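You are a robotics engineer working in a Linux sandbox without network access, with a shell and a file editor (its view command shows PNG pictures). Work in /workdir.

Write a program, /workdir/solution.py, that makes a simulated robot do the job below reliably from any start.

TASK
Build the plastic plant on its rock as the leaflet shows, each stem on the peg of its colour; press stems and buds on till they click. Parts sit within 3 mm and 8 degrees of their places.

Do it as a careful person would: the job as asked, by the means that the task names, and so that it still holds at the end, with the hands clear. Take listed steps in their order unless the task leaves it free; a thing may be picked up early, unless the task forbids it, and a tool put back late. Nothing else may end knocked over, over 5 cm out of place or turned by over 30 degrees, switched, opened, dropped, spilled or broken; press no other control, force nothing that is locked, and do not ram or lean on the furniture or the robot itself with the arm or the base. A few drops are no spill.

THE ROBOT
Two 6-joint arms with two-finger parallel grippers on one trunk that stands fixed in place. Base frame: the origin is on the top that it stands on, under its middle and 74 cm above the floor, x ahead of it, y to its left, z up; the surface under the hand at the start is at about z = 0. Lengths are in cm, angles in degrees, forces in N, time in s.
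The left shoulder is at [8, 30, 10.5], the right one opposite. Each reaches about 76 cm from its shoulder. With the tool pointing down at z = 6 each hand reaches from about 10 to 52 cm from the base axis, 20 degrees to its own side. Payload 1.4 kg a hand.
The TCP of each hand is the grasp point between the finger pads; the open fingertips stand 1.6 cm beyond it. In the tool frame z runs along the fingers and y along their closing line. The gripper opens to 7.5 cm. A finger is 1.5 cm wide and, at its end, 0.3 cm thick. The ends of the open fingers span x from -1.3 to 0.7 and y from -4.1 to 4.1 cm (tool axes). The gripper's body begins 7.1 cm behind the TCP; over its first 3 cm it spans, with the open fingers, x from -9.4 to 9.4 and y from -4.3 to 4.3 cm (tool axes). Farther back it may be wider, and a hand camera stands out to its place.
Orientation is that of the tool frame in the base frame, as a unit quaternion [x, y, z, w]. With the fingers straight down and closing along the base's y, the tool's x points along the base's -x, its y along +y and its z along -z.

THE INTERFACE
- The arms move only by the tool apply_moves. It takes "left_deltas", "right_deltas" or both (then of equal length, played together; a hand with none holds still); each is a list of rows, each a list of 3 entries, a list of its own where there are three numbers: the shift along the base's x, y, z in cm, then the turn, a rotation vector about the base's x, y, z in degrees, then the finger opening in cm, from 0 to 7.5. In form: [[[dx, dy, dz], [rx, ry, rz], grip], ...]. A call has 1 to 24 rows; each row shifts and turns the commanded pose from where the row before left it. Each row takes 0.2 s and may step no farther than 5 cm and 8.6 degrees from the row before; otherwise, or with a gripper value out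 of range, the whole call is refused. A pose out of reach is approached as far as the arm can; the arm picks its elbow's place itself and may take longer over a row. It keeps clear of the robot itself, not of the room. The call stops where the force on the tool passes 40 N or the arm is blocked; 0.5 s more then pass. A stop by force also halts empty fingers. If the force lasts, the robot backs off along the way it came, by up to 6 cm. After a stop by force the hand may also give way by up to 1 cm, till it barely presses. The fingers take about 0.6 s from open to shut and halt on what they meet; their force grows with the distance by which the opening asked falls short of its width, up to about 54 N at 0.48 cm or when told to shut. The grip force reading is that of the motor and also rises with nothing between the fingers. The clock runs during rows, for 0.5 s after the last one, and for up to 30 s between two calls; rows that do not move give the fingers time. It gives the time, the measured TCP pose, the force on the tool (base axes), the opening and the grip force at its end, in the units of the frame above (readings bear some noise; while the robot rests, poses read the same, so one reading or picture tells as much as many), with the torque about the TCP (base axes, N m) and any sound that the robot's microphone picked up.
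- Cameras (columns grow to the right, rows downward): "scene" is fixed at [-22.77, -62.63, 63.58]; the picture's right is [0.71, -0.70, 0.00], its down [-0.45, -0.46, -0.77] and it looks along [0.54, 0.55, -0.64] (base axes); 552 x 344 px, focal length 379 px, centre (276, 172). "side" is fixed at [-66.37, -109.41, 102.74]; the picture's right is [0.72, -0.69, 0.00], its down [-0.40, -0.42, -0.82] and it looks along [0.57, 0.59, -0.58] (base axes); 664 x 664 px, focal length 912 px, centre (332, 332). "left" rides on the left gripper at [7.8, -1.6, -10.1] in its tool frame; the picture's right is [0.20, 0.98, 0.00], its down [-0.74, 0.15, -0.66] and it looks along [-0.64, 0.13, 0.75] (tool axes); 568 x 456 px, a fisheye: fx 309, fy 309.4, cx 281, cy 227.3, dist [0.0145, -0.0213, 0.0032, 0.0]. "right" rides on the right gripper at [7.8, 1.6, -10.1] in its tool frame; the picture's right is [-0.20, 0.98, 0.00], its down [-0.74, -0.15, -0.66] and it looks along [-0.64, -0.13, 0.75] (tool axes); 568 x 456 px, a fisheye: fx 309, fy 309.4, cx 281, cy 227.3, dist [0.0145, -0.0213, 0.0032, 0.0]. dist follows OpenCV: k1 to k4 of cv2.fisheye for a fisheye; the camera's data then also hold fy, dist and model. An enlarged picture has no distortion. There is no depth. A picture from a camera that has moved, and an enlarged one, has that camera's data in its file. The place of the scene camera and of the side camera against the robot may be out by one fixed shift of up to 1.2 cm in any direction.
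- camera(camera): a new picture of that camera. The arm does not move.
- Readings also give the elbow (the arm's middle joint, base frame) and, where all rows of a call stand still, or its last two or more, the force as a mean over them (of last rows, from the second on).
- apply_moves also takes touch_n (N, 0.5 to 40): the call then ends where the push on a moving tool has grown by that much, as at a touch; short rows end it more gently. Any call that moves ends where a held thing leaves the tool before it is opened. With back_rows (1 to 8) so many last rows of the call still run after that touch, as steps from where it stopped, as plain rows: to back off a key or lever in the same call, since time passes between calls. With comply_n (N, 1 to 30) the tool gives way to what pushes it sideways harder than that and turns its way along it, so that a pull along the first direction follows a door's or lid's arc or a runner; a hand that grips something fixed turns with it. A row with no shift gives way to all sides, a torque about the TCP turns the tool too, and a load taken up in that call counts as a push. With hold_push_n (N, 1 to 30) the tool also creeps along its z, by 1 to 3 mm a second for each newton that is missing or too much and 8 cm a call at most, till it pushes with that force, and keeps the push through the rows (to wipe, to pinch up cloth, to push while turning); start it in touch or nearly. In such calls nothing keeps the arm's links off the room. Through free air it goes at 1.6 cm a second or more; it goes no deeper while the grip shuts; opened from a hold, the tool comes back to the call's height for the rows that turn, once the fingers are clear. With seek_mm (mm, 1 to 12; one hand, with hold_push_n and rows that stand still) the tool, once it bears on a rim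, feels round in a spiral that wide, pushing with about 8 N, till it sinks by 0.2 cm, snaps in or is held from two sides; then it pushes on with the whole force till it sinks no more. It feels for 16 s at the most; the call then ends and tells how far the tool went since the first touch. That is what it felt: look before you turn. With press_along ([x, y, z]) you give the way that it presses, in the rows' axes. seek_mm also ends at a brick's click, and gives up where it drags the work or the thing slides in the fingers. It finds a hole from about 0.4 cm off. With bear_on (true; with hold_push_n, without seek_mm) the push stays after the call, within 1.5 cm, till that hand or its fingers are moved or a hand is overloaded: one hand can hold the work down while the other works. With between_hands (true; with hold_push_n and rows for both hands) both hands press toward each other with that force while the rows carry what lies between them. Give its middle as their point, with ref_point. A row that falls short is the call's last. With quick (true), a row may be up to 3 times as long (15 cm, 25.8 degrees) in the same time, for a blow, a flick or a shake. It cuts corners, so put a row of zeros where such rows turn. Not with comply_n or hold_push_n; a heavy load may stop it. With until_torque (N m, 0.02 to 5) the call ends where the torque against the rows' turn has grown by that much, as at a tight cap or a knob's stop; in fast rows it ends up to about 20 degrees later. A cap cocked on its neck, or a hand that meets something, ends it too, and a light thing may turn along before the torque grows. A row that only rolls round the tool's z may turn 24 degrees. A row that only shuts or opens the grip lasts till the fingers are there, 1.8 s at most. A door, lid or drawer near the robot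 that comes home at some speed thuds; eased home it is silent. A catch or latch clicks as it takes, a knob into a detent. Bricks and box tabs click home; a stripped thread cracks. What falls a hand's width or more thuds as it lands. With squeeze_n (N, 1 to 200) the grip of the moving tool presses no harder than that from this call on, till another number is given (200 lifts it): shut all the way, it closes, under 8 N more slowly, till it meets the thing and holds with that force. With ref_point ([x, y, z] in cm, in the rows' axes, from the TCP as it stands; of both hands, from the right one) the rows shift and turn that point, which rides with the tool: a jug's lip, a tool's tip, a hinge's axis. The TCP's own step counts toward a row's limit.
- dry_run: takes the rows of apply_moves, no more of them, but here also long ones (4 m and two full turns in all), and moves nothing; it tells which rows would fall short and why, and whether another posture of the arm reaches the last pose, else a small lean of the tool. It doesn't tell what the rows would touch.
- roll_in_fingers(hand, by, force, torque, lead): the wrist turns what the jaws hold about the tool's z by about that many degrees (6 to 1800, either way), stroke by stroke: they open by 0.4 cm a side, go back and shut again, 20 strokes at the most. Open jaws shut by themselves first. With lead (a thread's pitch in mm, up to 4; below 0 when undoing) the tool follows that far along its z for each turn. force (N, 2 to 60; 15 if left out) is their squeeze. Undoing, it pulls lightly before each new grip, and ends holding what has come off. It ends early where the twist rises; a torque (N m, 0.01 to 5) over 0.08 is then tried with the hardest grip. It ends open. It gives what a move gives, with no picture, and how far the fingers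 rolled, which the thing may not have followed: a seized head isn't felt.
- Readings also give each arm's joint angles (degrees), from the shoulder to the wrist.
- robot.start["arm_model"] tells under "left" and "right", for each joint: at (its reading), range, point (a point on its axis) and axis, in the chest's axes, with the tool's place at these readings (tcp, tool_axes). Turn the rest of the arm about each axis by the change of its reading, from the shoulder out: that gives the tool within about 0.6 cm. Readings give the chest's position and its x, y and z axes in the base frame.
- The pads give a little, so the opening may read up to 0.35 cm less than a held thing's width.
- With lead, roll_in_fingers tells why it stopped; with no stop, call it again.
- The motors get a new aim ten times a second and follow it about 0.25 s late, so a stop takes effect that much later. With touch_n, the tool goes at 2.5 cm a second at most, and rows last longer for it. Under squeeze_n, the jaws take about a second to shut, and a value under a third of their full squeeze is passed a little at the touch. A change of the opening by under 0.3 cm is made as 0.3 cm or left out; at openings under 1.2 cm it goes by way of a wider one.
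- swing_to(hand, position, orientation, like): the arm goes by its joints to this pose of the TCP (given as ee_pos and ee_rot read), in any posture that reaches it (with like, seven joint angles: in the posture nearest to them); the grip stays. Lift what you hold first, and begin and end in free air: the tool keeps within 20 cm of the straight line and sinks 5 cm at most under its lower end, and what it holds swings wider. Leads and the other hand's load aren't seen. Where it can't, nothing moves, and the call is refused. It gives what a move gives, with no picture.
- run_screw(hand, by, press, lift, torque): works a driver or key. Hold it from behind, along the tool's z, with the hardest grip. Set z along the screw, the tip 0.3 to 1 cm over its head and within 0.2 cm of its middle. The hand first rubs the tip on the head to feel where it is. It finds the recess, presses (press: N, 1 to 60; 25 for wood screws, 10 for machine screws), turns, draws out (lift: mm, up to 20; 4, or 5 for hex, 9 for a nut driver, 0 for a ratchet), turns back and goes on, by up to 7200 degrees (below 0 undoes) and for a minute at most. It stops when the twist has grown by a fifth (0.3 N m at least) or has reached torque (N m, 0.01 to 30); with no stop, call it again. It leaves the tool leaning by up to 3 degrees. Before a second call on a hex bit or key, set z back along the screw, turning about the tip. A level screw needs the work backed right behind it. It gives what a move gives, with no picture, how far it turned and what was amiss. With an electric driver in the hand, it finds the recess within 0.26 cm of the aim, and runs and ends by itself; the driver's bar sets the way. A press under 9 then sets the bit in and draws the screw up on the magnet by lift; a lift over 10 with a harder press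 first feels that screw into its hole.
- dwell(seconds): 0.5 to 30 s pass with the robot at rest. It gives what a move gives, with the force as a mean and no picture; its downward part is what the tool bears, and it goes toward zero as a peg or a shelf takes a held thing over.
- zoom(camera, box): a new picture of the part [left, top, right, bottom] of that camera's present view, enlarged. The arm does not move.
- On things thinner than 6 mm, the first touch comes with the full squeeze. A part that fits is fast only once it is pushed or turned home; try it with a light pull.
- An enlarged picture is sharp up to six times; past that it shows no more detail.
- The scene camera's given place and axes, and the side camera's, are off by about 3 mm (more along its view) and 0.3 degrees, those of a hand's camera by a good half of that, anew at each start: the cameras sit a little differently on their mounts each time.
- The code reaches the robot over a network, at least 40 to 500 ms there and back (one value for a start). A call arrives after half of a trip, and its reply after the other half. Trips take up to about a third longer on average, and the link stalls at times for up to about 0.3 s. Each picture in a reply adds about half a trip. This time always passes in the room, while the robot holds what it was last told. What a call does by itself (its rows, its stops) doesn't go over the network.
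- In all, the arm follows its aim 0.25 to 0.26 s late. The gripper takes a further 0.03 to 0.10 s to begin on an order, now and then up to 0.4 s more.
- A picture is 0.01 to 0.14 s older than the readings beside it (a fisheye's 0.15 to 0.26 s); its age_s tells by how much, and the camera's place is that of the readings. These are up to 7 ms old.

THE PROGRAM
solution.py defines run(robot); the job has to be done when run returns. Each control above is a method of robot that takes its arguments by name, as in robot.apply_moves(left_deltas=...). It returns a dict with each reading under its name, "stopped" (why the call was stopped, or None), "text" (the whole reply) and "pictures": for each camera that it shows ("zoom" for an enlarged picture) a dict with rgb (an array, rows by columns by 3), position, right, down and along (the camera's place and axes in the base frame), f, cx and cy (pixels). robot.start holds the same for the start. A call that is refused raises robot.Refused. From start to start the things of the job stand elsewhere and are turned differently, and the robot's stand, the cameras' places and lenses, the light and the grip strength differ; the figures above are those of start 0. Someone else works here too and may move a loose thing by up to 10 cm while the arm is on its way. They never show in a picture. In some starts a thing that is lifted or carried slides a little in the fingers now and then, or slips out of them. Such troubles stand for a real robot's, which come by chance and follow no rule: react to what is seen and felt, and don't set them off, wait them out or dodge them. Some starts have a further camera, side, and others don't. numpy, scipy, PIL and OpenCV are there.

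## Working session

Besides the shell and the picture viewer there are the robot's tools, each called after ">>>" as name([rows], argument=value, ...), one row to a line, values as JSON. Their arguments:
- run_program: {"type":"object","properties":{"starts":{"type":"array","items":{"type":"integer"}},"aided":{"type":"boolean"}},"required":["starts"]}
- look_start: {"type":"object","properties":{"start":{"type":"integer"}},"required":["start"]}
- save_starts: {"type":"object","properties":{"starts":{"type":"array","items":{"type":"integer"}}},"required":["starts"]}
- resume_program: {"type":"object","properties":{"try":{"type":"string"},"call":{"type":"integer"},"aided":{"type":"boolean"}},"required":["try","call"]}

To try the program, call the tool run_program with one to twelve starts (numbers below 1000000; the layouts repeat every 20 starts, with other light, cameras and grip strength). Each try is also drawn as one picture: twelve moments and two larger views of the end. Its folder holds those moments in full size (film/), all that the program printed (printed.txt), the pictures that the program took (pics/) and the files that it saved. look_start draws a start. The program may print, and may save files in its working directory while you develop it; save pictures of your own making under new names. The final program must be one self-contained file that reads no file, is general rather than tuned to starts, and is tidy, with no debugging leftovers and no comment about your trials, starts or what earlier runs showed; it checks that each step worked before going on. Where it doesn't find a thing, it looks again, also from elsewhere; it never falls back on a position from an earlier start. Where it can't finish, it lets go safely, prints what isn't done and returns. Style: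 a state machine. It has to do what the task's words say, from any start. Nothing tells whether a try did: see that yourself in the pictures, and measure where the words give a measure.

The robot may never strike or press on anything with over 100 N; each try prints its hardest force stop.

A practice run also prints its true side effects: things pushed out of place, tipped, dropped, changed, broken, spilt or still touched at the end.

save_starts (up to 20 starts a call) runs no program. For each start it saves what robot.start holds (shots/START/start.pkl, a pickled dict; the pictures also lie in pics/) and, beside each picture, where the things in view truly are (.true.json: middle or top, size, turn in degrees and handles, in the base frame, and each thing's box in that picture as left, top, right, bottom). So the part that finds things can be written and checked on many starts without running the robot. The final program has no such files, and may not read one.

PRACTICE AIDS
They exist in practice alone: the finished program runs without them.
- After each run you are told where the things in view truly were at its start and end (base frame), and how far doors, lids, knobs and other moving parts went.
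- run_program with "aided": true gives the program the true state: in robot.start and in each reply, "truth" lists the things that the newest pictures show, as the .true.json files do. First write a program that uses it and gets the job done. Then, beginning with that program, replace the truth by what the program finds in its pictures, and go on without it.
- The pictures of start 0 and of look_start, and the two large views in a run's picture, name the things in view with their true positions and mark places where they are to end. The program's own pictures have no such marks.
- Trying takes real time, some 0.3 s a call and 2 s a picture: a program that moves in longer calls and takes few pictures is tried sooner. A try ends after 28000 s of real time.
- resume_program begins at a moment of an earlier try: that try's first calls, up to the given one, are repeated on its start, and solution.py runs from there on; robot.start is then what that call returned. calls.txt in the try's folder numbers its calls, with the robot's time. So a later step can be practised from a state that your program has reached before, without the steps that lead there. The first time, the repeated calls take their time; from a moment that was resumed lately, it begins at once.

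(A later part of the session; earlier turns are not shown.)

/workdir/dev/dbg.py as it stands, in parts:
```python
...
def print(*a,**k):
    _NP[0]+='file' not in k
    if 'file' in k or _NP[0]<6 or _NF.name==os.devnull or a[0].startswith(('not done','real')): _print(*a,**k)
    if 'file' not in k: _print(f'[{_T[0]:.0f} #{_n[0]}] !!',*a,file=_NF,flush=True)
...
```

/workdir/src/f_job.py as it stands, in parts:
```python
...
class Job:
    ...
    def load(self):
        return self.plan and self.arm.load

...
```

```bash
cd /workdir; for s in 110 111 112 113 114 115; do echo "== $s"; grep -n -E "^ *.*(ring (white|brown|black)|DROP)" runs/047_start$s/log.txt | sed -E 's/^[0-9]+://' | cut -c1-110 | awk '{printf "%s | ", $0} END{print ""}' | sed -E 's/ +/ /g' | cut -c1-4200; done
```

```text
== 110
[496 #90] !! DROP green [35. 13. 18.] from tip [1. 4. 4.] | [647 #118] ring white 1 green 0.96 [-0.34 0.02 -0.02] spin -0 | [851 #143] !! DROP green [34. 8. 20.] from tip [1. 6. 4.] | [993 #169] ring brown 1 green 0.96 [-0.09 0.02 -0.05] spin -0 | [998 #170] ring black 1 green 0.92 [ 0.17 0.21 -0.07] spin 9 | [1012 #171] ring black 1 green 0.94 [ 0.35 -0.08 0.72] spin 10 | [1073 #174] ring white 1 green 0.96 [-0.24 -0.05 -0.03] spin -1 | [1354 #202] !! DROP teal [36. 11. 16.] from tip [2. 2. 2.] | [1497 #226] ring brown 2 green 0.95 [-0.02 0.03 -0.12] spin -3 | [1497 #226] ring brown 1 green 0.96 [-0.04 0.14 0.03] spin -0 | [1503 #227] ring black 2 teal 0.82 [-0.16 0.48 0.28] spin -1 | [1503 #227] ring black 1 green 0.94 [-0.02 0.41 0.28] spin -1 | [1515 #228] ring white 1 green 0.96 [-0.3 -0.06 -0.01] spin -1 | [2146 #303] !! DROP yellow [ 35. -12. 13.] from tip [ 1. -7. 3.] | [2207 #314] ring brown 5 red 0.98 [-0.03 0.15 -0.08] spin -0 | [2207 #314] ring brown 4 teal 0.71 [-0.34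 0.41 0.29] spin 0 | [2207 #314] ring brown 3 teal 0.76 [-0.4 0.38 0.33] spin -1 | [2207 #314] ring brown 2 green 1.00 [-0.04 0.05 -0.03] spin -3 | [2207 #314] ring brown 1 green 0.98 [ 0. 0.08 -0.03] spin -0 | [2214 #315] ring black 4 red 0.98 [ 0.25 0.18 -0.18] spin -1 | [2214 #315] ring black 3 teal 0.72 [-0.15 0.46 0.25] spin 0 | [2214 #315] ring black 2 teal 0.75 [-0.22 0.43 0.34] spin -1 | [2214 #315] ring black 1 green 0.94 [-0.08 0.34 0.33] spin -2 | [2227 #316] ring white 2 red 0.96 [-0.52 -0.02 0.11] spin -0 | [2227 #316] ring white 1 green 0.99 [-0.43 0.08 0.08] spin -0 | [2458 #342] !! DROP yellow [38. -2. 28.] from tip [ 4. -3. 13.] | [2535 #351] ring brown 5 red 0.98 [-0.05 0.02 -0.15] spin -1 | [2535 #351] ring brown 4 teal 0.72 [-0.4 0.33 0.25] spin -0 | [2535 #351] ring brown 3 teal 0.75 [-0.45 0.31 0.3 ] spin -1 | [2535 #351] ring brown 2 green 0.96 [-0.11 -0.02 -0.03] spin -3 | [2535 #351] ring brown 1 green 0.98 [-0.1 -0. -0.04] spin -2 | [2543 #352] ring black 5 yellow 0.97 [ 0.35 0.15 -0.2 ] spin 1 | [2543 #352] ring black 4 red 1.00 [ 0.33 0.17 -0.25] spin -1 | [2543 #352] ring black 3 teal 0.69 [-0.14 0.5 0.27] spin 0 | [2543 #352] ring black 2 teal 0.74 [-0.22 0.48 0.37] spin -1 | [2543 #352] ring black 1 green 0.96 [-0.08 0.41 0.36] spin -2 | [2557 #353] ring white 3 yellow 0.98 [-0.39 0.08 -0.09] spin -3 | [2557 #353] ring white 2 red 1.00 [-0.48 0.05 0.04] spin -4 | [2557 #353] ring white 1 green 0.99 [-0.41 0.11 0.06] spin -7 | [2570 #354] ring white 3 yellow 0.96 [-0.21 -0.1 -0.17] spin -3 | [2570 #354] ring white 2 red 1.00 [-0.25 -0.06 -0.11] spin -4 | [2570 #354] ring white 1 green 0.96 [-0.2 -0.06 -0.08] spin -8 | 
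== 111
[558 #98] !! DROP green [32. 9. 19.] from tip [-1. 7. 3.] | [686 #127] ring black 1 green 0.94 [ 0.01 -0.07 -0.06] spin -1 | [696 #128] ring white 1 green 0.95 [-0.04 -0.07 0.13] spin 1 | [964 #164] !! DROP teal [33. 9. 17.] from tip [-0. 0. 3.] | [1096 #190] ring brown 2 green 0.93 [ 0.15 -0.1 -0.16] spin 1 | [1096 #190] ring brown 1 green 0.98 [ 0.08 -0.06 0. ] spin -0 | [1101 #191] ring black 2 teal 0.87 [-0.17 0.16 0.03] spin 0 | [1101 #191] ring black 1 green 0.95 [-0.1 0.02 0.07] spin -1 | [1112 #192] ring white 1 green 0.95 [-0.05 -0.08 0.18] spin 1 | [1164 #195] ring brown 2 green 0.92 [ 0.12 -0.13 -0.15] spin 1 | [1164 #195] ring brown 1 green 0.97 [ 0.04 -0.09 0.02] spin -0 | [1169 #196] ring black 2 teal 0.88 [-0.24 0.18 0.05] spin 0 | [1169 #196] ring black 1 green 0.95 [-0.15 0.04 0.08] spin -1 | [1180 #197] ring white 1 green 0.95 [-0.03 -0.07 0.17] spin 1 | [1288 #209] !! DROP teal [33. 3. 18.] from tip [0. 1. 3.] | [1546 #244] ring brown 2 green 0.92 [ 0.14 -0.12 -0.17] spin 1 | [1546 #244] ring brown 1 green 0.97 [ 0.08 -0.07 -0.01] spin -0 | [1552 #245] ring black 3 teal 0.74 [-0.27 0.12 0.03] spin -2 | [1552 #245] ring black 2 teal 0.80 [-0.32 0.2 0.12] spin -2 | [1552 #245] ring black 1 green 0.96 [-0.2 0.03 0.14] spin -1 | [1564 #246] ring white 1 green 0.95 [-0.06 -0.08 0.2 ] spin 1 | [3794 #557] !! DROP yellow [34. -8. 13.] from tip [ 1. -3. 3.] | [3850 #566] ring brown 3 teal 0.87 [-0.18 0.19 0.13] spin -0 | [3850 #566] ring brown 2 green 0.95 [-0.02 -0.04 0.02] spin 2 | [3850 #566] ring brown 1 green 0.99 [-0.03 -0.05 0.03] spin -1 | [3856 #567] ring black 4 red 0.98 [ 0.08 -0.06 -0.29] spin 0 | [3856 #567] ring black 3 teal 0.68 [-0.25 0.2 0.07] spin -2 | [3856 #567] ring black 2 teal 0.83 [-0.26 0.25 0.1 ] spin -2 | [3856 #567] ring black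 1 green 0.97 [-0.17 0.06 0.13] spin -2 | [3868 #568] ring white 2 red 0.96 [-0.18 -0.21 0.25] spin 2 | [3868 #568] ring white 1 green 0.98 [-0.16 -0.09 0.25] spin 1 | [4066 #597] !! DROP orange [33. -8. 14.] from tip [ 1. -4. 4.] | [4120 #604] ring brown 3 teal 0.87 [-0.2 0.14 0.17] spin -1 | [4120 #604] ring brown 2 green 0.94 [-0.05 -0.08 0.07] spin 1 | [4120 #604] ring brown 1 green 0.99 [-0.04 -0.09 0.08] spin -1 | [4126 #605] ring black 5 yellow 0.97 [ 0.04 -0.11 -0.28] spin -1 | [4126 #605] ring black 4 red 1.00 [ 0.03 -0.12 -0.27] spin -0 | [4126 #605] ring black 3 teal 0.70 [-0.3 0.14 0.09] spin -2 | [4126 #605] ring black 2 teal 0.81 [-0.32 0.21 0.12] spin -2 | [4126 #605] ring black 1 green 0.97 [-0.24 0.03 0.18] spin -2 | [4138 #606] ring white 3 yellow 0.98 [-0.19 0.05 0.06] spin 0 | [4138 #606] ring white 2 red 1.00 [-0.17 -0.01 0.19] spin 2 | [4138 #606] ring white 1 green 0.99 [-0.16 0.1 0.21] spin 1 | 
== 112
[644 #115] !! DROP green [35. 14. 15.] from tip [2. 5. 1.] | [765 #143] ring white 1 green 0.96 [ 0.03 0.03 -0.12] spin -1 | [1397 #213] ring brown 1 green 0.96 [ 0.05 -0.18 -0.13] spin 14 | [1410 #214] ring brown 1 green 0.95 [ 0.06 0.21 -0.07] spin 12 | [1520 #219] ring black 1 green 0.87 [-0.1 0.08 -0.05] spin -7 | [1534 #220] ring black 1 green 0.84 [ 0. 0.36 -0.11] spin -9 | [1760 #229] ring white 1 green 0.95 [-0.04 0.09 -0.06] spin -1 | [2111 #276] !! DROP teal [36. 11. 15.] from tip [3. 2. 2.] | [2264 #303] ring brown 2 green 0.97 [ 0.15 -0.22 -2. ] spin 1 | [2264 #303] ring brown 1 green 0.26 [ 0.3 -0.5 -1.7] spin -3 | [2278 #304] ring brown 2 green 0.67 [ 0.08 0.26 -1.82] spin -0 | [2278 #304] ring brown 1 green 0.17 [ 0.05 0.77 -1.45] spin -6 | [2292 #305] ring black 2 teal 0.85 [-0.23 0.13 0.02] spin -0 | [2292 #305] ring black 1 green 0.84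 [-0.17 0.01 0.01] spin -19 | [2307 #306] ring black 2 teal 0.80 [-0.13 0.24 0.11] spin -2 | [2307 #306] ring black 1 green 0.85 [-0.06 0.26 0.09] spin -21 | [2313 #307] ring white 1 green 0.95 [ 0.06 0.01 -0.04] spin -2 | [2790 #357] !! DROP red [33. 14. 17.] from tip [-0. 5. 4.] | [2909 #377] ring brown 4 teal 0.86 [-0.24 0.01 -1.7 ] spin 0 | [2909 #377] ring brown 3 teal 0.85 [-0.25 0.03 -1.66] spin -0 | [2909 #377] ring brown 2 green 0.52 [ 0.71 -0.8 -2.16] spin -12 | [2909 #377] ring brown 1 green 0.12 [-0.02 -0.01 -1.49] spin 26 | [2926 #378] ring brown 4 teal 0.67 [-0.31 0.2 -1.68] spin -1 | [2926 #378] ring brown 3 teal 0.71 [-0.33 0.18 -1.63] spin -2 | [2926 #378] ring brown 2 green 0.93 [-0.01 0.45 -1.88] spin 1 | [2926 #378] ring brown 1 green 0.11 [ 0.05 0.83 -1.6 ] spin -6 | [2942 #379] ring black 3 teal 0.81 [-0.13 0.14 -0.04] spin -1 | [2942 #379] ring black 2 teal 0.84 [-0.22 0.22 0.08] spin -0 | [2942 #379] ring black 1 green 0.87 [-0.17 0.1 0.06] spin -19 | [2959 #380] ring black 3 teal 0.81 [-0.16 0.3 0.03] spin -3 | [2959 #380] ring black 2 teal 0.75 [-0.16 0.3 0.08] spin -2 | [2959 #380] ring black 1 green 0.88 [-0.14 0.29 0.12] spin -21 | [2967 #381] ring white 2 red 0.96 [-0.04 -0.08 0.1 ] spin 1 | [2967 #381] ring white 1 green 0.98 [0.02 0.04 0.03] spin -2 | [3218 #412] !! DROP yellow [ 34. -11. 13.] from tip [ 1. -6. 3.] | [3322 #429] ring brown 5 red 0.98 [-0.02 -0.13 -1.89] spin 1 | [3322 #429] ring brown 4 teal 0.79 [-0.22 0.04 -1.66] spin 0 | [3322 #429] ring brown 3 teal 0.85 [-0.22 0.05 -1.65] spin -1 | [3322 #429] ring brown 2 green 0.50 [ 0.65 -0.67 -2.01] spin -11 | [3322 #429] ring brown 1 green 0.13 [ 0.03 0.02 -1.47] spin 26 | [3339 #430] ring brown 5 red 0.99 [-0.11 0.38 -1.9 ] spin -0 | [3339 #430] ring brown 4 teal 0.61 [-0.3 0.16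 -1.64] spin -1 | [3339 #430] ring brown 3 teal 0.73 [-0.31 0.15 -1.6 ] spin -2 | [3339 #430] ring brown 2 green 0.95 [-0.02 0.4 -1.81] spin 1 | [3339 #430] ring brown 1 green 0.13 [ 0.52 0.37 -1.5 ] spin 2 | [3355 #431] ring black 4 red 0.98 [ 0.12 -0. -0.26] spin -1 | [3355 #431] ring black 3 teal 0.82 [-0.15 0.15 0.02] spin -2 | [3355 #431] ring black 2 teal 0.86 [-0.22 0.22 0.11] spin -0 | [3355 #431] ring black 1 green 0.88 [-0.13 0.12 0.1 ] spin -19 | [3371 #432] ring black 4 red 0.99 [-0. 0.7 -0.33] spin -3 | [3371 #432] ring black 3 teal 0.74 [-0.29 0.3 0.1 ] spin -3 | [3371 #432] ring black 2 teal 0.68 [-0.28 0.32 0.14] spin -2 | [3371 #432] ring black 1 green 0.90 [-0.21 0.32 0.14] spin -21 | [3379 #433] ring white 2 red 0.96 [-0.16 -0.04 0.1 ] spin 1 | [3379 #433] ring white 1 green 0.98 [-0.09 0.07 0.02] spin -1 | [3504 #447] !! DROP yellow [32. 6. 18.] from tip [-1. -3. 4.] | [3568 #457] ring brown 5 red 0.97 [ 0.08 -0.12 -1.94] spin -3 | [3568 #457] ring brown 4 teal 0.78 [-0.16 0.13 -1.65] spin -1 | [3568 #457] ring brown 3 teal 0.86 [-0.18 0.14 -1.64] spin -1 | [3568 #457] ring brown 2 green 1.00 [ 0.4 -0.45 -2.37] spin -0 | [3568 #457] ring brown 1 green 0.14 [ 0.58 -0.39 -2.28] spin 26 | [3584 #458] ring brown 5 red 0.99 [-0.03 0.36 -1.89] spin -4 | [3584 #458] ring brown 4 teal 0.60 [-0.29 0.1 -1.54] spin -2 | [3584 #458] ring brown 3 teal 0.74 [-0.28 0.15 -1.55] spin -3 | [3584 #458] ring brown 2 green 0.93 [-0.03 0.4 -1.79] spin 1 | [3584 #458] ring brown 1 green 0.10 [ 0.3 0.47 -1.54] spi
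== 113
[1004 #159] !! DROP teal [37. 3. 16.] from tip [4. 4. 2.] | [1113 #183] ring brown 2 green 0.93 [ 0.03 0.16 -0.21] spin -1 | [1113 #183] ring brown 1 green 0.98 [-0.02 0.07 -0.04] spin -2 | [1120 #184] ring black 2 teal 0.83 [-0.28 0.15 0.2 ] spin -1 | [1120 #184] ring black 1 green 0.96 [-0.24 0.19 0.22] spin -0 | [1125 #185] ring white 1 green 0.96 [-0.14 -0.19 0.02] spin 1 | [1528 #230] !! DROP red [33. -7. 19.] from tip [-0. -6. 6.] | [1622 #250] ring brown 4 teal 0.82 [-0.36 0.02 0.21] spin 1 | [1622 #250] ring brown 3 teal 0.86 [-0.4 0. 0.21] spin 1 | [1622 #250] ring brown 2 green 0.89 [-0.13 0.23 -0.07] spin -1 | [1622 #250] ring brown 1 green 0.99 [-0.1 0.2 -0.01] spin -1 | [1629 #251] ring black 3 teal 0.84 [-0.43 0.21 0.16] spin -2 | [1629 #251] ring black 2 teal 0.82 [-0.38 0.22 0.18] spin -1 | [1629 #251] ring black 1 green 0.98 [-0.35 0.27 0.19] spin 0 | [1636 #252] ring white 2 red 0.98 [-0.21 -0.07 -0. ] spin -3 | [1636 #252] ring white 1 green 0.99 [-0.12 -0.1 -0.03] spin 8 | [1650 #253] ring white 2 red 0.96 [ 0.09 -0.07 0.02] spin -2 | [1650 #253] ring white 1 green 0.87 [ 0.13 -0.13 0.05] spin 9 | [1894 #272] !! DROP red [ 27. -13. 20.] from tip [-5. -5. 5.] | [2155 #303] ring brown 4 teal 0.83 [-0.41 0.04 0.22] spin 1 | [2155 #303] ring brown 3 teal 0.86 [-0.44 0.03 0.21] spin 1 | [2155 #303] ring brown 2 green 0.94 [-0.18 0.24 -0.05] spin -1 | [2155 #303] ring brown 1 green 0.93 [-0.14 0.22 -0. ] spin -1 | [2162 #304] ring black 4 red 0.98 [-0.11 0.46 -0.2 ] spin -1 | [2162 #304] ring black 3 teal 0.79 [-0.43 0.22 0.18] spin -2 | [2162 #304] ring black 2 teal 0.85 [-0.41 0.22 0.21] spin -1 | [2162 #304] ring black 1 green 0.98 [-0.36 0.28 0.21] spin 0 | [2169 #305] ring white 2 red 0.96 [-0.3 -0.05 0.11] spin -11 | [2169 #305] ring white 1 green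 0.95 [-0.19 -0.06 0.07] spin -3 | [2183 #306] ring white 2 red 0.96 [ 0.11 -0.02 -0.01] spin -10 | [2183 #306] ring white 1 green 0.89 [ 0.1 -0.03 0.08] spin -2 | 
== 114
[598 #98] !! DROP green [34. 4. 18.] from tip [-0. 2. 3.] | [876 #135] ring black 1 green 0.93 [-0.02 -0.07 -0.23] spin 3 | [887 #136] ring white 1 green 0.95 [-0.14 -0.15 -0.03] spin 1 | [1912 #251] !! DROP teal [35. 5. 18.] from tip [1. 2. 2.] | [2067 #274] ring brown 3 teal 0.82 [-0.38 0.24 1.77] spin 2 | [2067 #274] ring brown 2 green 0.89 [-0.04 -0.09 1.47] spin -12 | [2067 #274] ring brown 1 green 0.22 [ 0.2 -0.44 1.81] spin -29 | [2081 #275] ring brown 3 teal 0.73 [-0.36 -0.25 1.94] spin 4 | [2081 #275] ring brown 2 green 0.99 [-0.12 -0.01 1.74] spin -10 | [2081 #275] ring brown 1 green 0.18 [-0.02 0.36 1.99] spin -18 | [2095 #276] ring black 3 teal 0.83 [-0.26 0.15 -0.05] spin -14 | [2095 #276] ring black 2 teal 0.76 [-0.3 0.18 0.08] spin -3 | [2095 #276] ring black 1 green 0.96 [-0.14 0.06 0.06] spin 3 | [2111 #277] ring black 3 teal 0.80 [-0.28 -0.28 0.81] spin -12 | [2111 #277] ring black 2 teal 0.72 [-0.24 -0.3 0.89] spin -1 | [2111 #277] ring black 1 green 0.98 [-0.17 -0.2 0.87] spin 6 | [2170 #282] ring white 1 green 0.95 [-0.2 -0.08 -0. ] spin 2 | [2281 #294] !! DROP red [35. -6. 13.] from tip [ 0. -1. 3.] | [2380 #312] ring brown 4 teal 0.79 [-0.35 0.23 1.7 ] spin 1 | [2380 #312] ring brown 3 teal 0.78 [-0.38 0.24 1.77] spin 4 | [2380 #312] ring brown 2 green 0.81 [-0.42 0.1 1.86] spin -13 | [2380 #312] ring brown 1 green 0.25 [-0.09 -0.24 2.33] spin -19 | [2396 #313] ring brown 4 teal 0.77 [-0.35 -0.25 1.91] spin 3 | [2396 #313] ring brown 3 teal 0.70 [-0.37 -0.3 1.98] spin 5 | [2396 #313] ring brown 2 green 1.00 [-0.12 -0.01 1.73] spin -9 | [2396 #313] ring brown 1 green 0.17 [-0.04 0.35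 2.04] spin -18 | [2411 #314] ring black 3 teal 0.79 [-0.3 0.15 -0.05] spin 0 | [2411 #314] ring black 2 teal 0.75 [-0.33 0.19 0.06] spin -2 | [2411 #314] ring black 1 green 0.96 [-0.19 0.06 0.07] spin 3 | [2424 #315] ring white 1 green 0.94 [-0.18 -0.03 -0.02] spin -5 | [2437 #316] ring white 1 green 0.94 [-0.05 0.03 0.19] spin -7 | [2538 #323] ring brown 4 teal 0.80 [-0.27 0.29 1.68] spin 1 | [2538 #323] ring brown 3 teal 0.79 [-0.3 0.31 1.76] spin 4 | [2538 #323] ring brown 2 green 0.84 [-0.24 0.13 1.73] spin -12 | [2538 #323] ring brown 1 green 0.17 [ 0.1 -0.16 2.11] spin -29 | [2555 #324] ring brown 4 teal 0.79 [-0.42 -0.27 1.92] spin 3 | [2555 #324] ring brown 3 teal 0.71 [-0.44 -0.3 1.99] spin 5 | [2555 #324] ring brown 2 green 1.00 [-0.14 0.05 1.69] spin -9 | [2555 #324] ring brown 1 green 0.23 [-0.05 0.49 1.96] spin -18 | [2571 #325] ring black 3 teal 0.80 [-0.29 0.09 -0.04] spin 0 | [2571 #325] ring black 2 teal 0.76 [-0.33 0.13 0.08] spin -2 | [2571 #325] ring black 1 green 0.95 [-0.15 -0. 0.06] spin 4 | [2585 #326] ring white 1 green 0.94 [-0.24 -0.08 -0.02] spin 1 | [2680 #338] !! DROP red [33. 8. 17.] from tip [-1. -1. 3.] | [2779 #355] ring brown 4 teal 0.78 [-0.27 0.29 1.68] spin 1 | [2779 #355] ring brown 3 teal 0.78 [-0.3 0.29 1.7 ] spin 3 | [2779 #355] ring brown 2 green 0.85 [-0.15 0.13 1.64] spin -12 | [2779 #355] ring brown 1 green 0.22 [ 0.21 -0.23 2.06] spin 30 | [2796 #356] ring brown 4 teal 0.79 [-0.36 -0.36 1.97] spin 3 | [2796 #356] ring brown 3 teal 0.70 [-0.41 -0.32 2. ] spin 5 | [2796 #356] ring brown 2 green 1.00 [-0.07 0.01 1.7 ] spin -10 | [2796 #356] ring brown 1 green 0.19 [-0. 0.41 1.99] spin -18 | [2811 #357] ring black 3 teal 0.79 [-0.26 0.14 -0.06] spin 0 | [2811 #357] ring black 2 teal 0.75 [-0.29 0.17 0.05] spin -2 | [2811 #357]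 ring black 1 green 0.96 [-0.14 0.04 0.06] spin 3 | [2825 #358] ring white 2 red 0.96 [-0.34 -0.13 0.07] spin 0 | [2825 #358] ring white 1 green 0.98 [-0.28 -0.05 -0.02] spin 1 | 
== 115
[449 #89] !! DROP green [35. 20. 16.] from tip [3. 6. 2.] | [577 #117] ring white 1 green 0.96 [ 0.03 -0.2 -0.06] spin -0 | [675 #129] !! DROP green [37. 14. 16.] from tip [4. 6. 1.] | [776 #153] ring black 1 green 0.94 [ 0.18 -0.13 -0.23] spin -1 | [781 #154] ring white 1 green 0.96 [ 0.01 -0.23 -0.08] spin -0 | [1239 #202] !! DROP teal [32. 10. 22.] from tip [-0. 2. 6.] | [1338 #222] ring brown 2 green 0.97 [ 0.2 -0.09 -0.26] spin -1 | [1338 #222] ring brown 1 green 0.98 [ 0.12 -0.09 -0.15] spin -2 | [1343 #223] ring black 3 teal 0.85 [ 0.07 -0.02 -0.14] spin -10 | [1343 #223] ring black 2 teal 0.83 [ 0.07 -0.04 -0.08] spin -1 | [1343 #223] ring black 1 green 0.96 [ 0.2 -0.06 -0.07] spin -6 | [1358 #224] ring black 3 teal 0.85 [-0.27 -0.27 0.42] spin -10 | [1358 #224] ring black 2 teal 0.85 [-0.23 -0.3 0.47] spin -1 | [1358 #224] ring black 1 green 0.96 [-0.16 -0.13 0.47] spin -4 | [1406 #229] ring white 1 green 0.96 [-0. -0.18 -0.05] spin -1 | [1512 #241] !! DROP teal [36. 12. 18.] from tip [3. 4. 3.] | [1771 #273] ring brown 3 teal 0.85 [-0.13 0.09 0.06] spin -1 | [1771 #273] ring brown 2 green 0.96 [ 0.14 -0.09 -0.21] spin -1 | [1771 #273] ring brown 1 green 0.98 [ 0.12 -0.13 -0.15] spin -2 | [1776 #274] ring black 3 teal 0.70 [ 0.07 -0.13 -0.17] spin -1 | [1776 #274] ring black 2 teal 0.79 [ 0.01 -0.11 -0.07] spin -1 | [1776 #274] ring black 1 green 0.96 [ 0.14 -0.12 -0.05] spin -5 | [1791 #275] ring black 3 teal 0.83 [-0.26 -0.27 0.4 ] spin -0 | [1791 #275] ring black 2 teal 0.86 [-0.23 -0.27 0.45] spin -1 | [1791 #275] ring black 1 green 0.90 [-0.09 -0.09 0.39] spin -5 | [1807 #276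] ring white 1 green 0.96 [ 0.04 -0.15 -0.1 ] spin -1 | [3752 #541] !! DROP yellow [36. 12. 19.] from tip [ 4. -2. 6.] | [3814 #549] ring brown 3 teal 0.84 [-0.17 0.04 0.02] spin -1 | [3814 #549] ring brown 2 green 0.97 [ 0.09 -0.13 -0.23] spin -1 | [3814 #549] ring brown 1 green 0.99 [ 0.07 -0.17 -0.18] spin -2 | [3819 #550] ring black 4 red 0.99 [ 0.34 -0.17 -0.31] spin 0 | [3819 #550] ring black 3 teal 0.64 [ 0.12 -0.12 -0.14] spin -1 | [3819 #550] ring black 2 teal 0.80 [ 0.06 -0.1 -0.05] spin -1 | [3819 #550] ring black 1 green 0.96 [ 0.19 -0.1 -0.03] spin -5 | [3834 #551] ring black 4 red 0.98 [0.12 0.02 0.07] spin 1 | [3834 #551] ring black 3 teal 0.77 [-0.2 -0.39 0.5 ] spin -0 | [3834 #551] ring black 2 teal 0.89 [-0.16 -0.37 0.51] spin -1 | [3834 #551] ring black 1 green 0.90 [-0.03 -0.26 0.52] spin -6 | [3851 #552] ring white 3 yellow 0.96 [-0.11 -0.2 -0.16] spin -1 | [3851 #552] ring white 2 red 1.00 [-0.11 -0.12 -0.11] spin -1 | [3851 #552] ring white 1 green 1.00 [-0.1 -0.15 -0.07] spin -1 | 
```

```bash
cd /workdir; cat src/a_head.py | sed -n 1,220p | grep -n -E "KINDS|Kind\(|PLANT|STEPS|STEM_LENGTH|PEG_|HUB_|ROCK_TOP|STAGGER" | head -40; sed -n 60,140p src/c_arm.py; cat dev/m4.py | head -30; cat dev/dbg.py
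```

```text
125:PLANT = {  # stem colour: its rings from the bottom up, and its bud
130:STEPS = [  # (stem, part) in the leaflet's order
131:    *((stem, stem) for stem in PLANT),
133:      for stem, (rings, _) in PLANT.items() for ring in rings if ring == colour),
134:    *((stem, bud) for stem, (_, bud) in PLANT.items())]
135:PEG_PLACES = {"white": 7.0, "black": -7.0, "brown": 0.0}  # along the rock
136:STAGGER = 25.0     # turn of each ring's leaves against those under it
137:HUB_HEIGHT = 1.8   # also that of a stem's socket
139:PEG_HEIGHT = 0.95
142:ROCK_TOP = 1.9
144:STEM_LENGTH = {stem: HUB_HEIGHT * (1 + len(rings)) + HOLE_DEPTH for stem, (rings, _) in PLANT.items()}
156:    hub = lathe((0.59, 0), (0.635, 0.05), (0.635, HUB_HEIGHT - 0.05), (0.59, HUB_HEIGHT))
174:SOCKET = lathe((0.7, 0), (0.7, HUB_HEIGHT))
176:PEG = Shape(DISC, lathe((0.3, 0), (0.3, PEG_HEIGHT - 0.11), (0.2, PEG_HEIGHT)))
208:    return Kind("ring", colour, shape, shape.corners[:, 0].max(), HUB_HEIGHT, 1.6, 1.27, 360 / count)
211:KINDS = {kind.colour: kind for kind in (
216:    *(Kind("bud", bud, BUD, 1.0, 3.15, 2.0, 1.85) for _, bud in PLANT.values()),
217:    *(Kind("stem", colour, Shape(SOCKET, rod_piece(HUB_HEIGHT, length)), 0.7, length,
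218:           max(3.6, length - 6.0), 2 * ROD_RADIUS) for colour, length in STEM_LENGTH.items()))}
219:DISCS = {stem: Kind("disc", stem, Shape(DISC), 1.35, 0, 0, 0) for stem in PLANT}  # under the pegs
        plane = turn(2, self.sign * q[0])
        shoulder = self.base + plane @ [2.0, 0, 0]
        elbow = shoulder + plane @ turn(1, q[1]) @ [0, 0, UPPER_ARM]
        wrist = elbow + plane @ turn(1, q[1] + q[2] - 90) @ FOREARM
        link = plane @ turn(1, q[1] + q[2] + q[3] - 90)
        hand = wrist + link[:, 0] * WRIST_LINK
        yawed = link @ turn(2, self.sign * (90 - q[4]))
        R = yawed @ turn(0, self.sign * q[5]) @ FLANGE
        axes = [self.sign * UP, *[plane[:, 1]] * 3, -self.sign * link[:, 2], self.sign * yawed[:, 0]]
        return (Pose(hand + R @ WRIST_TO_TCP, R),
                np.array([self.base, shoulder, elbow, wrist, hand, hand]), np.array(axes))

    def forward(self, q):
        return self.chain(q)[0]

    def jacobian(self, q, point=None):
        """Shift of a point that rides with the tool, and the tool's turn, per degree of each joint."""
        tool, places, axes = self.chain(q)
        return np.r_[np.radians(np.cross(axes, (tool.p if point is None else point) - places)).T, axes.T]

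    def inverse(self, tool):
        """Joint angles for a pose of the tool, and the cosine of the elbow's bend."""
        hand = tool.p - tool.R @ WRIST_TO_TCP - self.base
        heading = bearing(hand)
        R = turn(2, -heading) @ tool.R @ FLANGE.T
        pitch = bearing([R[0, 0], -R[2, 0]])
        R = turn(1, -pitch) @ R
        yaw = bearing(R[:, 0])
        roll = bearing((turn(2, -yaw) @ R)[1:, 1])
        out = norm(hand[:2]) - 2.0 - WRIST_LINK * np.cos(np.radians(pitch))
        rise = hand[2] + WRIST_LINK * np.sin(np.radians(pitch))
        fore = norm(FOREARM)
        cosine = (out ** 2 + rise ** 2 - UPPER_ARM ** 2 - fore ** 2) / (2 * UPPER_ARM * fore)
        bend = np.arccos(np.clip(cosine, -1, 1))
        shoulder = bearing([rise, out]) - bearing([UPPER_ARM + fore * np.cos(bend), fore * np.sin(bend)])
        elbow = np.degrees(bend) + bearing(FOREARM[::2])
        return np.array([self.sign * heading, shoulder, elbow, pitch - shoulder - elbow + 90,
                         90 - self.sign * yaw, self.sign * roll]), cosine

    def solve(self, tool, margin=3.0):
        """Joint angles for a pose of the tool; None where it is out of reach."""
        q, cosine = self.inverse(tool)
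        motors = q - self.offsets
        within = (motors > JOINT_LIMITS[:, 0] + margin) & (motors < JOINT_LIMITS[:, 1] - margin)
        return q if abs(cosine) < 0.97 - 0.007 * margin and within.all() else None

    def posture(self, heading, distance, height, pitch):
        """Joint angles with the TCP so far from the arm's base, the heading counted inward."""
        heading *= self.sign
        place = self.base * [1, 1, 0] + turn(2, heading) @ [distance, 0, height]
        q = self.inverse(Pose(place, leaning(heading, pitch)))[0]
        return np.clip(q, *(JOINT_LIMITS + [3, -3]).T + self.offsets)

    def overlooking(self, point):
        """Joint angles at which the camera looks down on a point."""
        way = (point - self.base)[:2]
        return self.posture(self.sign * bearing(way), np.clip(norm(way) - 14, 16, 36), 22, 15)

    def raised(self, q, height, point=None):
        """The joint angles at which the shoulder alone has lifted the tool by about this much."""
        return q + np.eye(6)[SHOULDER] * height / self.jacobian(q, point)[2, SHOULDER]

    def split(self, point, shift):
        """Splits a shift of a point on the tool: turns of wrist pitch, wrist yaw and shoulder,
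        and the shift that each of them makes."""
        columns = self.jacobian(self.joints, point)[:3, [WRIST_PITCH, WRIST_YAW, SHOULDER]]
        turns = np.linalg.solve(columns, shift)
        return turns, (columns * turns).T

    def miss(self, point, shift):
        """By how much a point of the tool falls wide of this shift if the shoulder alone lowers it."""
        way = self.jacobian(self.joints, point)[:3, SHOULDER]
        return norm(shift - way * shift[2] / way[2])

    def lens(self):
        return Lens(self.picture, self.tool @ self.mount)

    def dead_band(self, q):
        tool, places, axes = self.chain(q)
        levers = (np.r_[places[2:5], [tool.p]] - places[SHOULDER]) @ np.cross(axes[SHOULDER], UP)
        return DEAD_BAND + np.eye(6)[SHOULDER] * abs(LOAD_BAND @ levers)
import sys,glob,cv2,numpy as np,os
# m4.py cols size RUN start from to [step] : the program's own pictures by call number
cols,S,r,s,a,b=map(int,sys.argv[1:7]); d=f'/workdir/runs/{r:03d}_start{s}'
T={int(l.split()[0]):l.split()[1] for l in open(d+'/calls.txt') if l.split()[0].isdigit()}
fs=sorted((int(os.path.basename(f).split('_')[0]),f) for f in glob.glob(d+'/pics/*.png'))
fs=[x for x in fs if a<=x[0]<=b][::int(sys.argv[7]) if sys.argv[7:] else 1]; ims=[]
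for n,f in fs:
    im=cv2.imread(f); k=S/max(im.shape[:2]); im=cv2.resize(im,None,fx=k,fy=k,interpolation=cv2.INTER_AREA)
    o=np.zeros((S,S,3),np.uint8); o[:im.shape[0],:im.shape[1]]=im[:S,:S]
    cv2.putText(o,f'{n} {T.get(n,"")}s',(3,S-6),0,.5,(0,255,255),1); ims.append(o)
while len(ims)%cols: ims.append(ims[0]*0)
cv2.imwrite('/workdir/tmp/m.png',np.vstack([np.hstack(ims[i:i+cols]) for i in range(0,len(ims),cols)])); print(len(fs))

# ---------------- development only ----------------
import pickle, os, time
np.set_printoptions(precision=2,suppress=True,linewidth=200)
LOG=[]; VIEWS=[]; _n=[0]
def _draw(view,shape,pose,hidden,col):
    pts,_=view.outline(shape,pose,hidden,2.0)
    if len(pts):
        u=np.round(view.project(pose@pts)).astype(int); view.dbg[u[:,1],u[:,0]]=col
_vinit=View.__init__
def _vi(self,picture,pose,cast=1.0):
    _vinit(self,picture,pose,cast)
    if np.isscalar(cast): return
    self.dbg=picture['rgb'].copy(); _n[0]+=1; self.n=_n[0]
    self.meta={k:(v if k!='rgb' else v.shape) for k,v in picture.items()}; self.meta['cast']=cast
    VIEWS.append(dict(n=self.n,meta=self.meta,cam=(pose.p,pose.R)))
    os.makedirs('v',exist_ok=True); cv2.imwrite(f'v/raw_{self.n:03d}.png',picture['rgb'][...,::-1])
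View.__init__=_vi
_match=match
def match(view,shape,colour,guesses,reach,spread=(0.7,3.0),hidden=None,tries=3):
    m=_match(view,shape,colour,guesses,reach,spread,hidden,tries)
    _draw(view,shape,m.pose,hidden,(255,0,255) if colour not in('purple','pink','red') else (0,255,0))
    view.k=getattr(view,'k',0)+1
    if view.k<8: cv2.putText(view.dbg,f'{view.n} {colour} {m.quality:.2f}',(3,16*view.k),0,.55,(255,255,0),1)
    cv2.imwrite(f'v/fit_{view.n:03d}.jpg',view.dbg[...,::-1],[1,92])
    P=lambda p:(p.p,p.R)
    LOG.append(dict(n=view.n,meta=view.meta,cam=P(view.pose),colour=colour,pieces=shape.pieces if len(shape.pieces)<5 else None,guesses=[P(g) for g in guesses],reach=reach,spread=spread,hidden=hidden.pieces if hidden else None,pose=P(m.pose),q=m.quality))
    return m
_send=Rig.send
MOVES=[]; REP=[]
def _s(self,a,aims,rest=0,**o):
    b=(a.aim.copy(),a.motors.copy())
    try: _send(self,a,aims,rest,**o)
    finally: MOVES.append(dict(side=a.side,aim0=b[0],m0=b[1],aims=np.array(aims),aim=a.aim.copy(),m=a.motors.copy(),force=a.force.copy(),width=a.width,n=_n[0]))
_settle=Rig.settle
def _st(self,a):
    if abs(a.motors-a.aim).max()>1.2: note('astray',a.side,a.motors-a.aim)
    _settle(self,a)
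Rig.settle=_st
Rig.send=_s
_T=[0]; _NF=open(os.devnull,'w')
def note(*a): print(f'[{_T[0]:.0f} #{_n[0]}]',*a,file=_NF,flush=True)
import io
STATES=[]; _CALLS=[0]
_SHARED={**{'K'+k:v for k,v in KINDS.items()},**{'D'+k:v for k,v in DISCS.items()}}; _IDS={id(v):k for k,v in _SHARED.items()}
class _P(pickle.Pickler):
    def persistent_id(s,o):
        if id(o) in _IDS: return _IDS[id(o)]
        if type(o).__name__=='W': return 'robot'
        if isinstance(o,np.ndarray) and o.dtype==np.uint8 and o.ndim==3: return 'img%d,%d'%o.shape[:2]
    def reducer_override(s,o):
        if isinstance(o,type) and globals().get(o.__name__) is o and o.__module__==__name__: return eval,('__import__("builtins")._CLS["%s"]'%o.__name__,)
        return NotImplemented
def load_state(blob,robot=None):
    import builtins; builtins._CLS=globals()
    class U(pickle.Unpickler):
        def persistent_load(s,k): return robot if k=='robot' else np.zeros((*eval(k[3:]),3),np.uint8) if k[:3]=='img' else _SHARED[k]
    j=U(io.BytesIO(blob)).load()
    if not hasattr(j.planner,'failed'): j.planner.failed=[]
    j.planner.failed=[f for f in j.planner.failed if isinstance(f,tuple)]
    if not hasattr(j.finder,'traces'): j.finder.traces={}; j.finder.fruitless=0
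    if not hasattr(j,'regrips'): j.regrips=0; j.flaws=[]
    if not hasattr(j.scene,'leeway'): j.scene.leeway=LEEWAYS[0]
    if not hasattr(j,'suspect'): j.suspect=[]; j.retakes=0; j.flaws={}
    if not hasattr(j,'put_aside'): j.put_aside=False
    for a in j.rig.arms:
        if not hasattr(a,'cast'): a.cast=np.ones(3)
        if not hasattr(a,'load'): a.load=j.__dict__.get('load') if j.plan and j.plan.arm is a else None
    return j
def _trace(name):
    f=getattr(Job,name)
    def g(self):
        note(name.upper(),*(self.steps[0] if self.steps and name in('approach',) else ()),*((self.arm.side,self.plan.part.pose.p,'pitch %.0f'%np.degrees(np.arcsin(-(swing(self.plan.part.pose.axis,UP)@self.plan.tool.R)[2,0])),'spot' if self.plan.spot else '') if name=='approach' else ()))
        if name in('choose','carry','survey','release','recover','press','grasp','hold_out','take_over'):
            b=io.BytesIO(); _P(b).dump(self); STATES.append((_CALLS[0],name,_n[0],b.getvalue())); note('call',_CALLS[0]) if name=='choose' else 0
        return f(self)
    setattr(Job,name,g)
if 'Job' in globals():
    for _s_ in State:
        if _s_.name!='DONE': _trace(_s_.name.lower())
_print=print; _NP=[0]
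def print(*a,**k):
    _NP[0]+='file' not in k
    if 'file' in k or _NP[0]<6 or _NF.name==os.devnull or a[0].startswith(('not done','real')): _print(*a,**k)
    if 'file' not in k: _print(f'[{_T[0]:.0f} #{_n[0]}] !!',*a,file=_NF,flush=True)
_SKIP=('left_','right_','chest','t:')
def _wrap_robot(robot):
    am=robot.apply_moves
    def f(**kw):
        r=am(**kw); _T[0]=r['t']; REP.append({k:v for k,v in r.items() if k not in('pictures','text')}); ex=[l for l in r['text'].split('\n') if not(l.startswith(_SKIP) or 'joints allow' in l) and l.strip()]
        if ex or r['stopped']: note('   >>',r['stopped'],ex)
        return r
    class W:
        def __getattr__(s,k):
            _CALLS[0]+=k in('apply_moves','camera','zoom','swing_to','dry_run')
            return f if k=='apply_moves' else getattr(robot,k)
    return W()
_run=run
def run(robot):
    global _NF
    t=time.time(); _NF=open('log.txt','w')
    try:
        if robot.start.get('t',0)>1 or 'right_ee_pos' not in robot.start:
            def when(b):
                d,call=b.split('\n')[0].split(); return abs(float(open(f'/workdir/runs/{d}/calls.txt').read().split('\n')[int(call)-1].split()[1])-robot.start['t'])
            head,*code=min(open('/workdir/dev/resume.txt').read().split('---\n'),key=when).split('\n'); d,call=head.split(); _CALLS[0]=int(call); print('resume',head)
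            c,name,_n[0],blob=[s for s in pickle.load(open(f'/workdir/runs/{d}/states.pkl','rb')) if s[0]==int(call)][-1]
            j=load_state(blob,_wrap_robot(robot)); env=dict(globals(),j=j,state=State[name.upper()])
            for a in j.rig.arms:
                if (a.cast==1).all():
                    pic=dict(a.picture); pic['rgb']=cv2.imread(f'/workdir/shots/x') if 0 else cv2.imread(f'/workdir/runs/{d}/pics/000_{a.side}.png')[...,::-1].copy(); a.cast=View(pic,a.mount).cast_on(fingers(7.49),Pose(np.zeros(3)))
            exec('\n'.join(code),env); j.state=env['state']; j.run()
        else: _run(_wrap_robot(robot))
    finally:
        pickle.dump(STATES,open('states.pkl','wb'))
        pickle.dump(REP,open('rep.pkl','wb')); pickle.dump(LOG,open('fits.pkl','wb')); pickle.dump(MOVES,open('moves.pkl','wb')); pickle.dump(VIEWS,open('views.pkl','wb')); print('real time',round(time.time()-t),'cpu',round(time.process_time()))
```

```bash
cd /workdir/dev; cat m3.py | head -20; python3 - <<'E'
import pickle
for s,a,b in ((115,243,272),(111,255,286),(113,310,338)):
    V=pickle.load(open(f'/workdir/runs/047_start{s}/views.pkl','rb'))
    print(s,[(v['n'],'W' if v['meta']['rgb'][1]==568 else 'z',v['cam'][0].round(0).tolist()) for v in V if a<v['n']<=b and v['meta']['rgb'][1]==568])
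E
```

```text
import sys,glob,cv2,numpy as np,os
# usage: m3.py cols size RUN:start:n,n,n-n ...   (r suffix on n = raw)
cols,S=int(sys.argv[1]),int(sys.argv[2]); ims=[]
for a in sys.argv[3:]:
    r,s,ns=a.split(':'); run=glob.glob(f'/workdir/runs/{int(r):03d}_start{s}')[0]
    for t in ns.split(','):
        raw=t.endswith('r'); b=t.rstrip('r').split('-')
        for n in range(int(b[0]),int(b[-1])+1):
            fs=[f for f in ([] if raw else [f'{run}/v/fit_{n:03d}.jpg'])+[f'{run}/v/raw_{n:03d}.png'] if os.path.exists(f)]
            if not fs: continue
            im=cv2.imread(fs[0]); k=S/max(im.shape[:2]); im=cv2.resize(im,None,fx=k,fy=k,interpolation=cv2.INTER_AREA)
            o=np.zeros((S,S,3),np.uint8); o[:im.shape[0],:im.shape[1]]=im[:S,:S]
            cv2.putText(o,f's{s} #{n}',(3,S-6),0,.5,(0,255,255),1); ims.append(o)
while len(ims)%cols: ims.append(ims[0]*0)
cv2.imwrite('/workdir/tmp/m.png',np.vstack([np.hstack(ims[i:i+cols]) for i in range(0,len(ims),cols)]))
115 [(244, 'W', [14.0, 19.0, 29.0]), (245, 'W', [14.0, 19.0, 29.0]), (246, 'W', [14.0, 19.0, 29.0]), (247, 'W', [14.0, 19.0, 29.0]), (248, 'W', [14.0, -19.0, 29.0]), (249, 'W', [14.0, -19.0, 29.0]), (250, 'W', [14.0, -19.0, 29.0]), (251, 'W', [14.0, -19.0, 29.0]), (252, 'W', [14.0, -19.0, 29.0]), (253, 'W', [14.0, -19.0, 29.0]), (254, 'W', [19.0, 28.0, 29.0]), (255, 'W', [19.0, -28.0, 29.0]), (256, 'W', [15.0, 31.0, 24.0]), (257, 'W', [15.0, -32.0, 24.0]), (258, 'W', [15.0, -32.0, 24.0]), (259, 'W', [17.0, 38.0, 29.0]), (260, 'W', [16.0, -38.0, 29.0]), (261, 'W', [11.0, 22.0, 24.0]), (262, 'W', [11.0, -22.0, 24.0]), (263, 'W', [5.0, 17.0, 29.0]), (264, 'W', [5.0, -17.0, 29.0]), (265, 'W', [22.0, 22.0, 32.0]), (266, 'W', [22.0, -22.0, 32.0]), (267, 'W', [12.0, 16.0, 21.0]), (268, 'W', [12.0, -16.0, 21.0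]), (269, 'W', [10.0, 39.0, 24.0]), (270, 'W', [10.0, -38.0, 24.0]), (271, 'W', [13.0, 21.0, 30.0]), (272, 'W', [17.0, -11.0, 30.0])]
111 [(256, 'W', [14.0, 20.0, 29.0]), (257, 'W', [14.0, 20.0, 29.0]), (258, 'W', [14.0, 20.0, 29.0]), (259, 'W', [14.0, -20.0, 29.0]), (260, 'W', [14.0, -20.0, 29.0]), (261, 'W', [14.0, -20.0, 29.0]), (262, 'W', [14.0, -20.0, 29.0]), (263, 'W', [14.0, -20.0, 29.0]), (264, 'W', [14.0, -20.0, 29.0]), (265, 'W', [19.0, 28.0, 29.0]), (266, 'W', [19.0, 28.0, 29.0]), (267, 'W', [19.0, 28.0, 29.0]), (268, 'W', [19.0, -28.0, 29.0]), (269, 'W', [15.0, 32.0, 24.0]), (270, 'W', [15.0, -32.0, 24.0]), (271, 'W', [15.0, -32.0, 24.0]), (272, 'W', [15.0, -32.0, 24.0]), (273, 'W', [17.0, 38.0, 29.0]), (274, 'W', [16.0, -38.0, 29.0]), (275, 'W', [11.0, 22.0, 24.0]), (276, 'W', [11.0, -22.0, 24.0]), (277, 'W', [6.0, 17.0, 29.0]), (278, 'W', [5.0, -17.0, 29.0]), (279, 'W', [22.0, 22.0, 32.0]), (280, 'W', [22.0, -22.0, 32.0]), (281, 'W', [12.0, 16.0, 22.0]), (282, 'W', [12.0, -16.0, 22.0]), (283, 'W', [10.0, 38.0, 24.0]), (284, 'W', [10.0, -38.0, 24.0]), (285, 'W', [15.0, 18.0, 30.0]), (286, 'W', [16.0, -15.0, 30.0])]
113 [(311, 'W', [14.0, 20.0, 29.0]), (312, 'W', [14.0, -19.0, 29.0]), (313, 'W', [14.0, -19.0, 29.0]), (314, 'W', [14.0, -19.0, 29.0]), (315, 'W', [14.0, -19.0, 29.0]), (316, 'W', [19.0, 28.0, 29.0]), (317, 'W', [19.0, 28.0, 29.0]), (318, 'W', [19.0, 28.0, 29.0]), (319, 'W', [19.0, 28.0, 29.0]), (320, 'W', [19.0, -28.0, 29.0]), (321, 'W', [19.0, -28.0, 29.0]), (322, 'W', [19.0, -28.0, 29.0]), (323, 'W', [15.0, 32.0, 24.0]), (324, 'W', [15.0, -31.0, 24.0]), (325, 'W', [15.0, -31.0, 24.0]), (326, 'W', [16.0, 38.0, 29.0]), (327, 'W', [17.0, -38.0, 29.0]), (328, 'W', [11.0, 22.0, 24.0]), (329, 'W', [12.0, -22.0, 24.0]), (330, 'W', [6.0, 17.0, 29.0]),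 (331, 'W', [5.0, -17.0, 29.0]), (332, 'W', [22.0, 22.0, 32.0]), (333, 'W', [22.0, -22.0, 32.0]), (334, 'W', [12.0, 16.0, 22.0]), (335, 'W', [12.0, -16.0, 21.0]), (336, 'W', [10.0, 39.0, 24.0]), (337, 'W', [10.0, -38.0, 24.0]), (338, 'W', [13.0, -21.0, 30.0])]
```

```bash
cd /workdir/dev; python3 m3.py 3 520 47:115:244r,254r,265r 47:111:256r,265r,279r 47:113:312r,320r,333r
```

```text
(no output)
```

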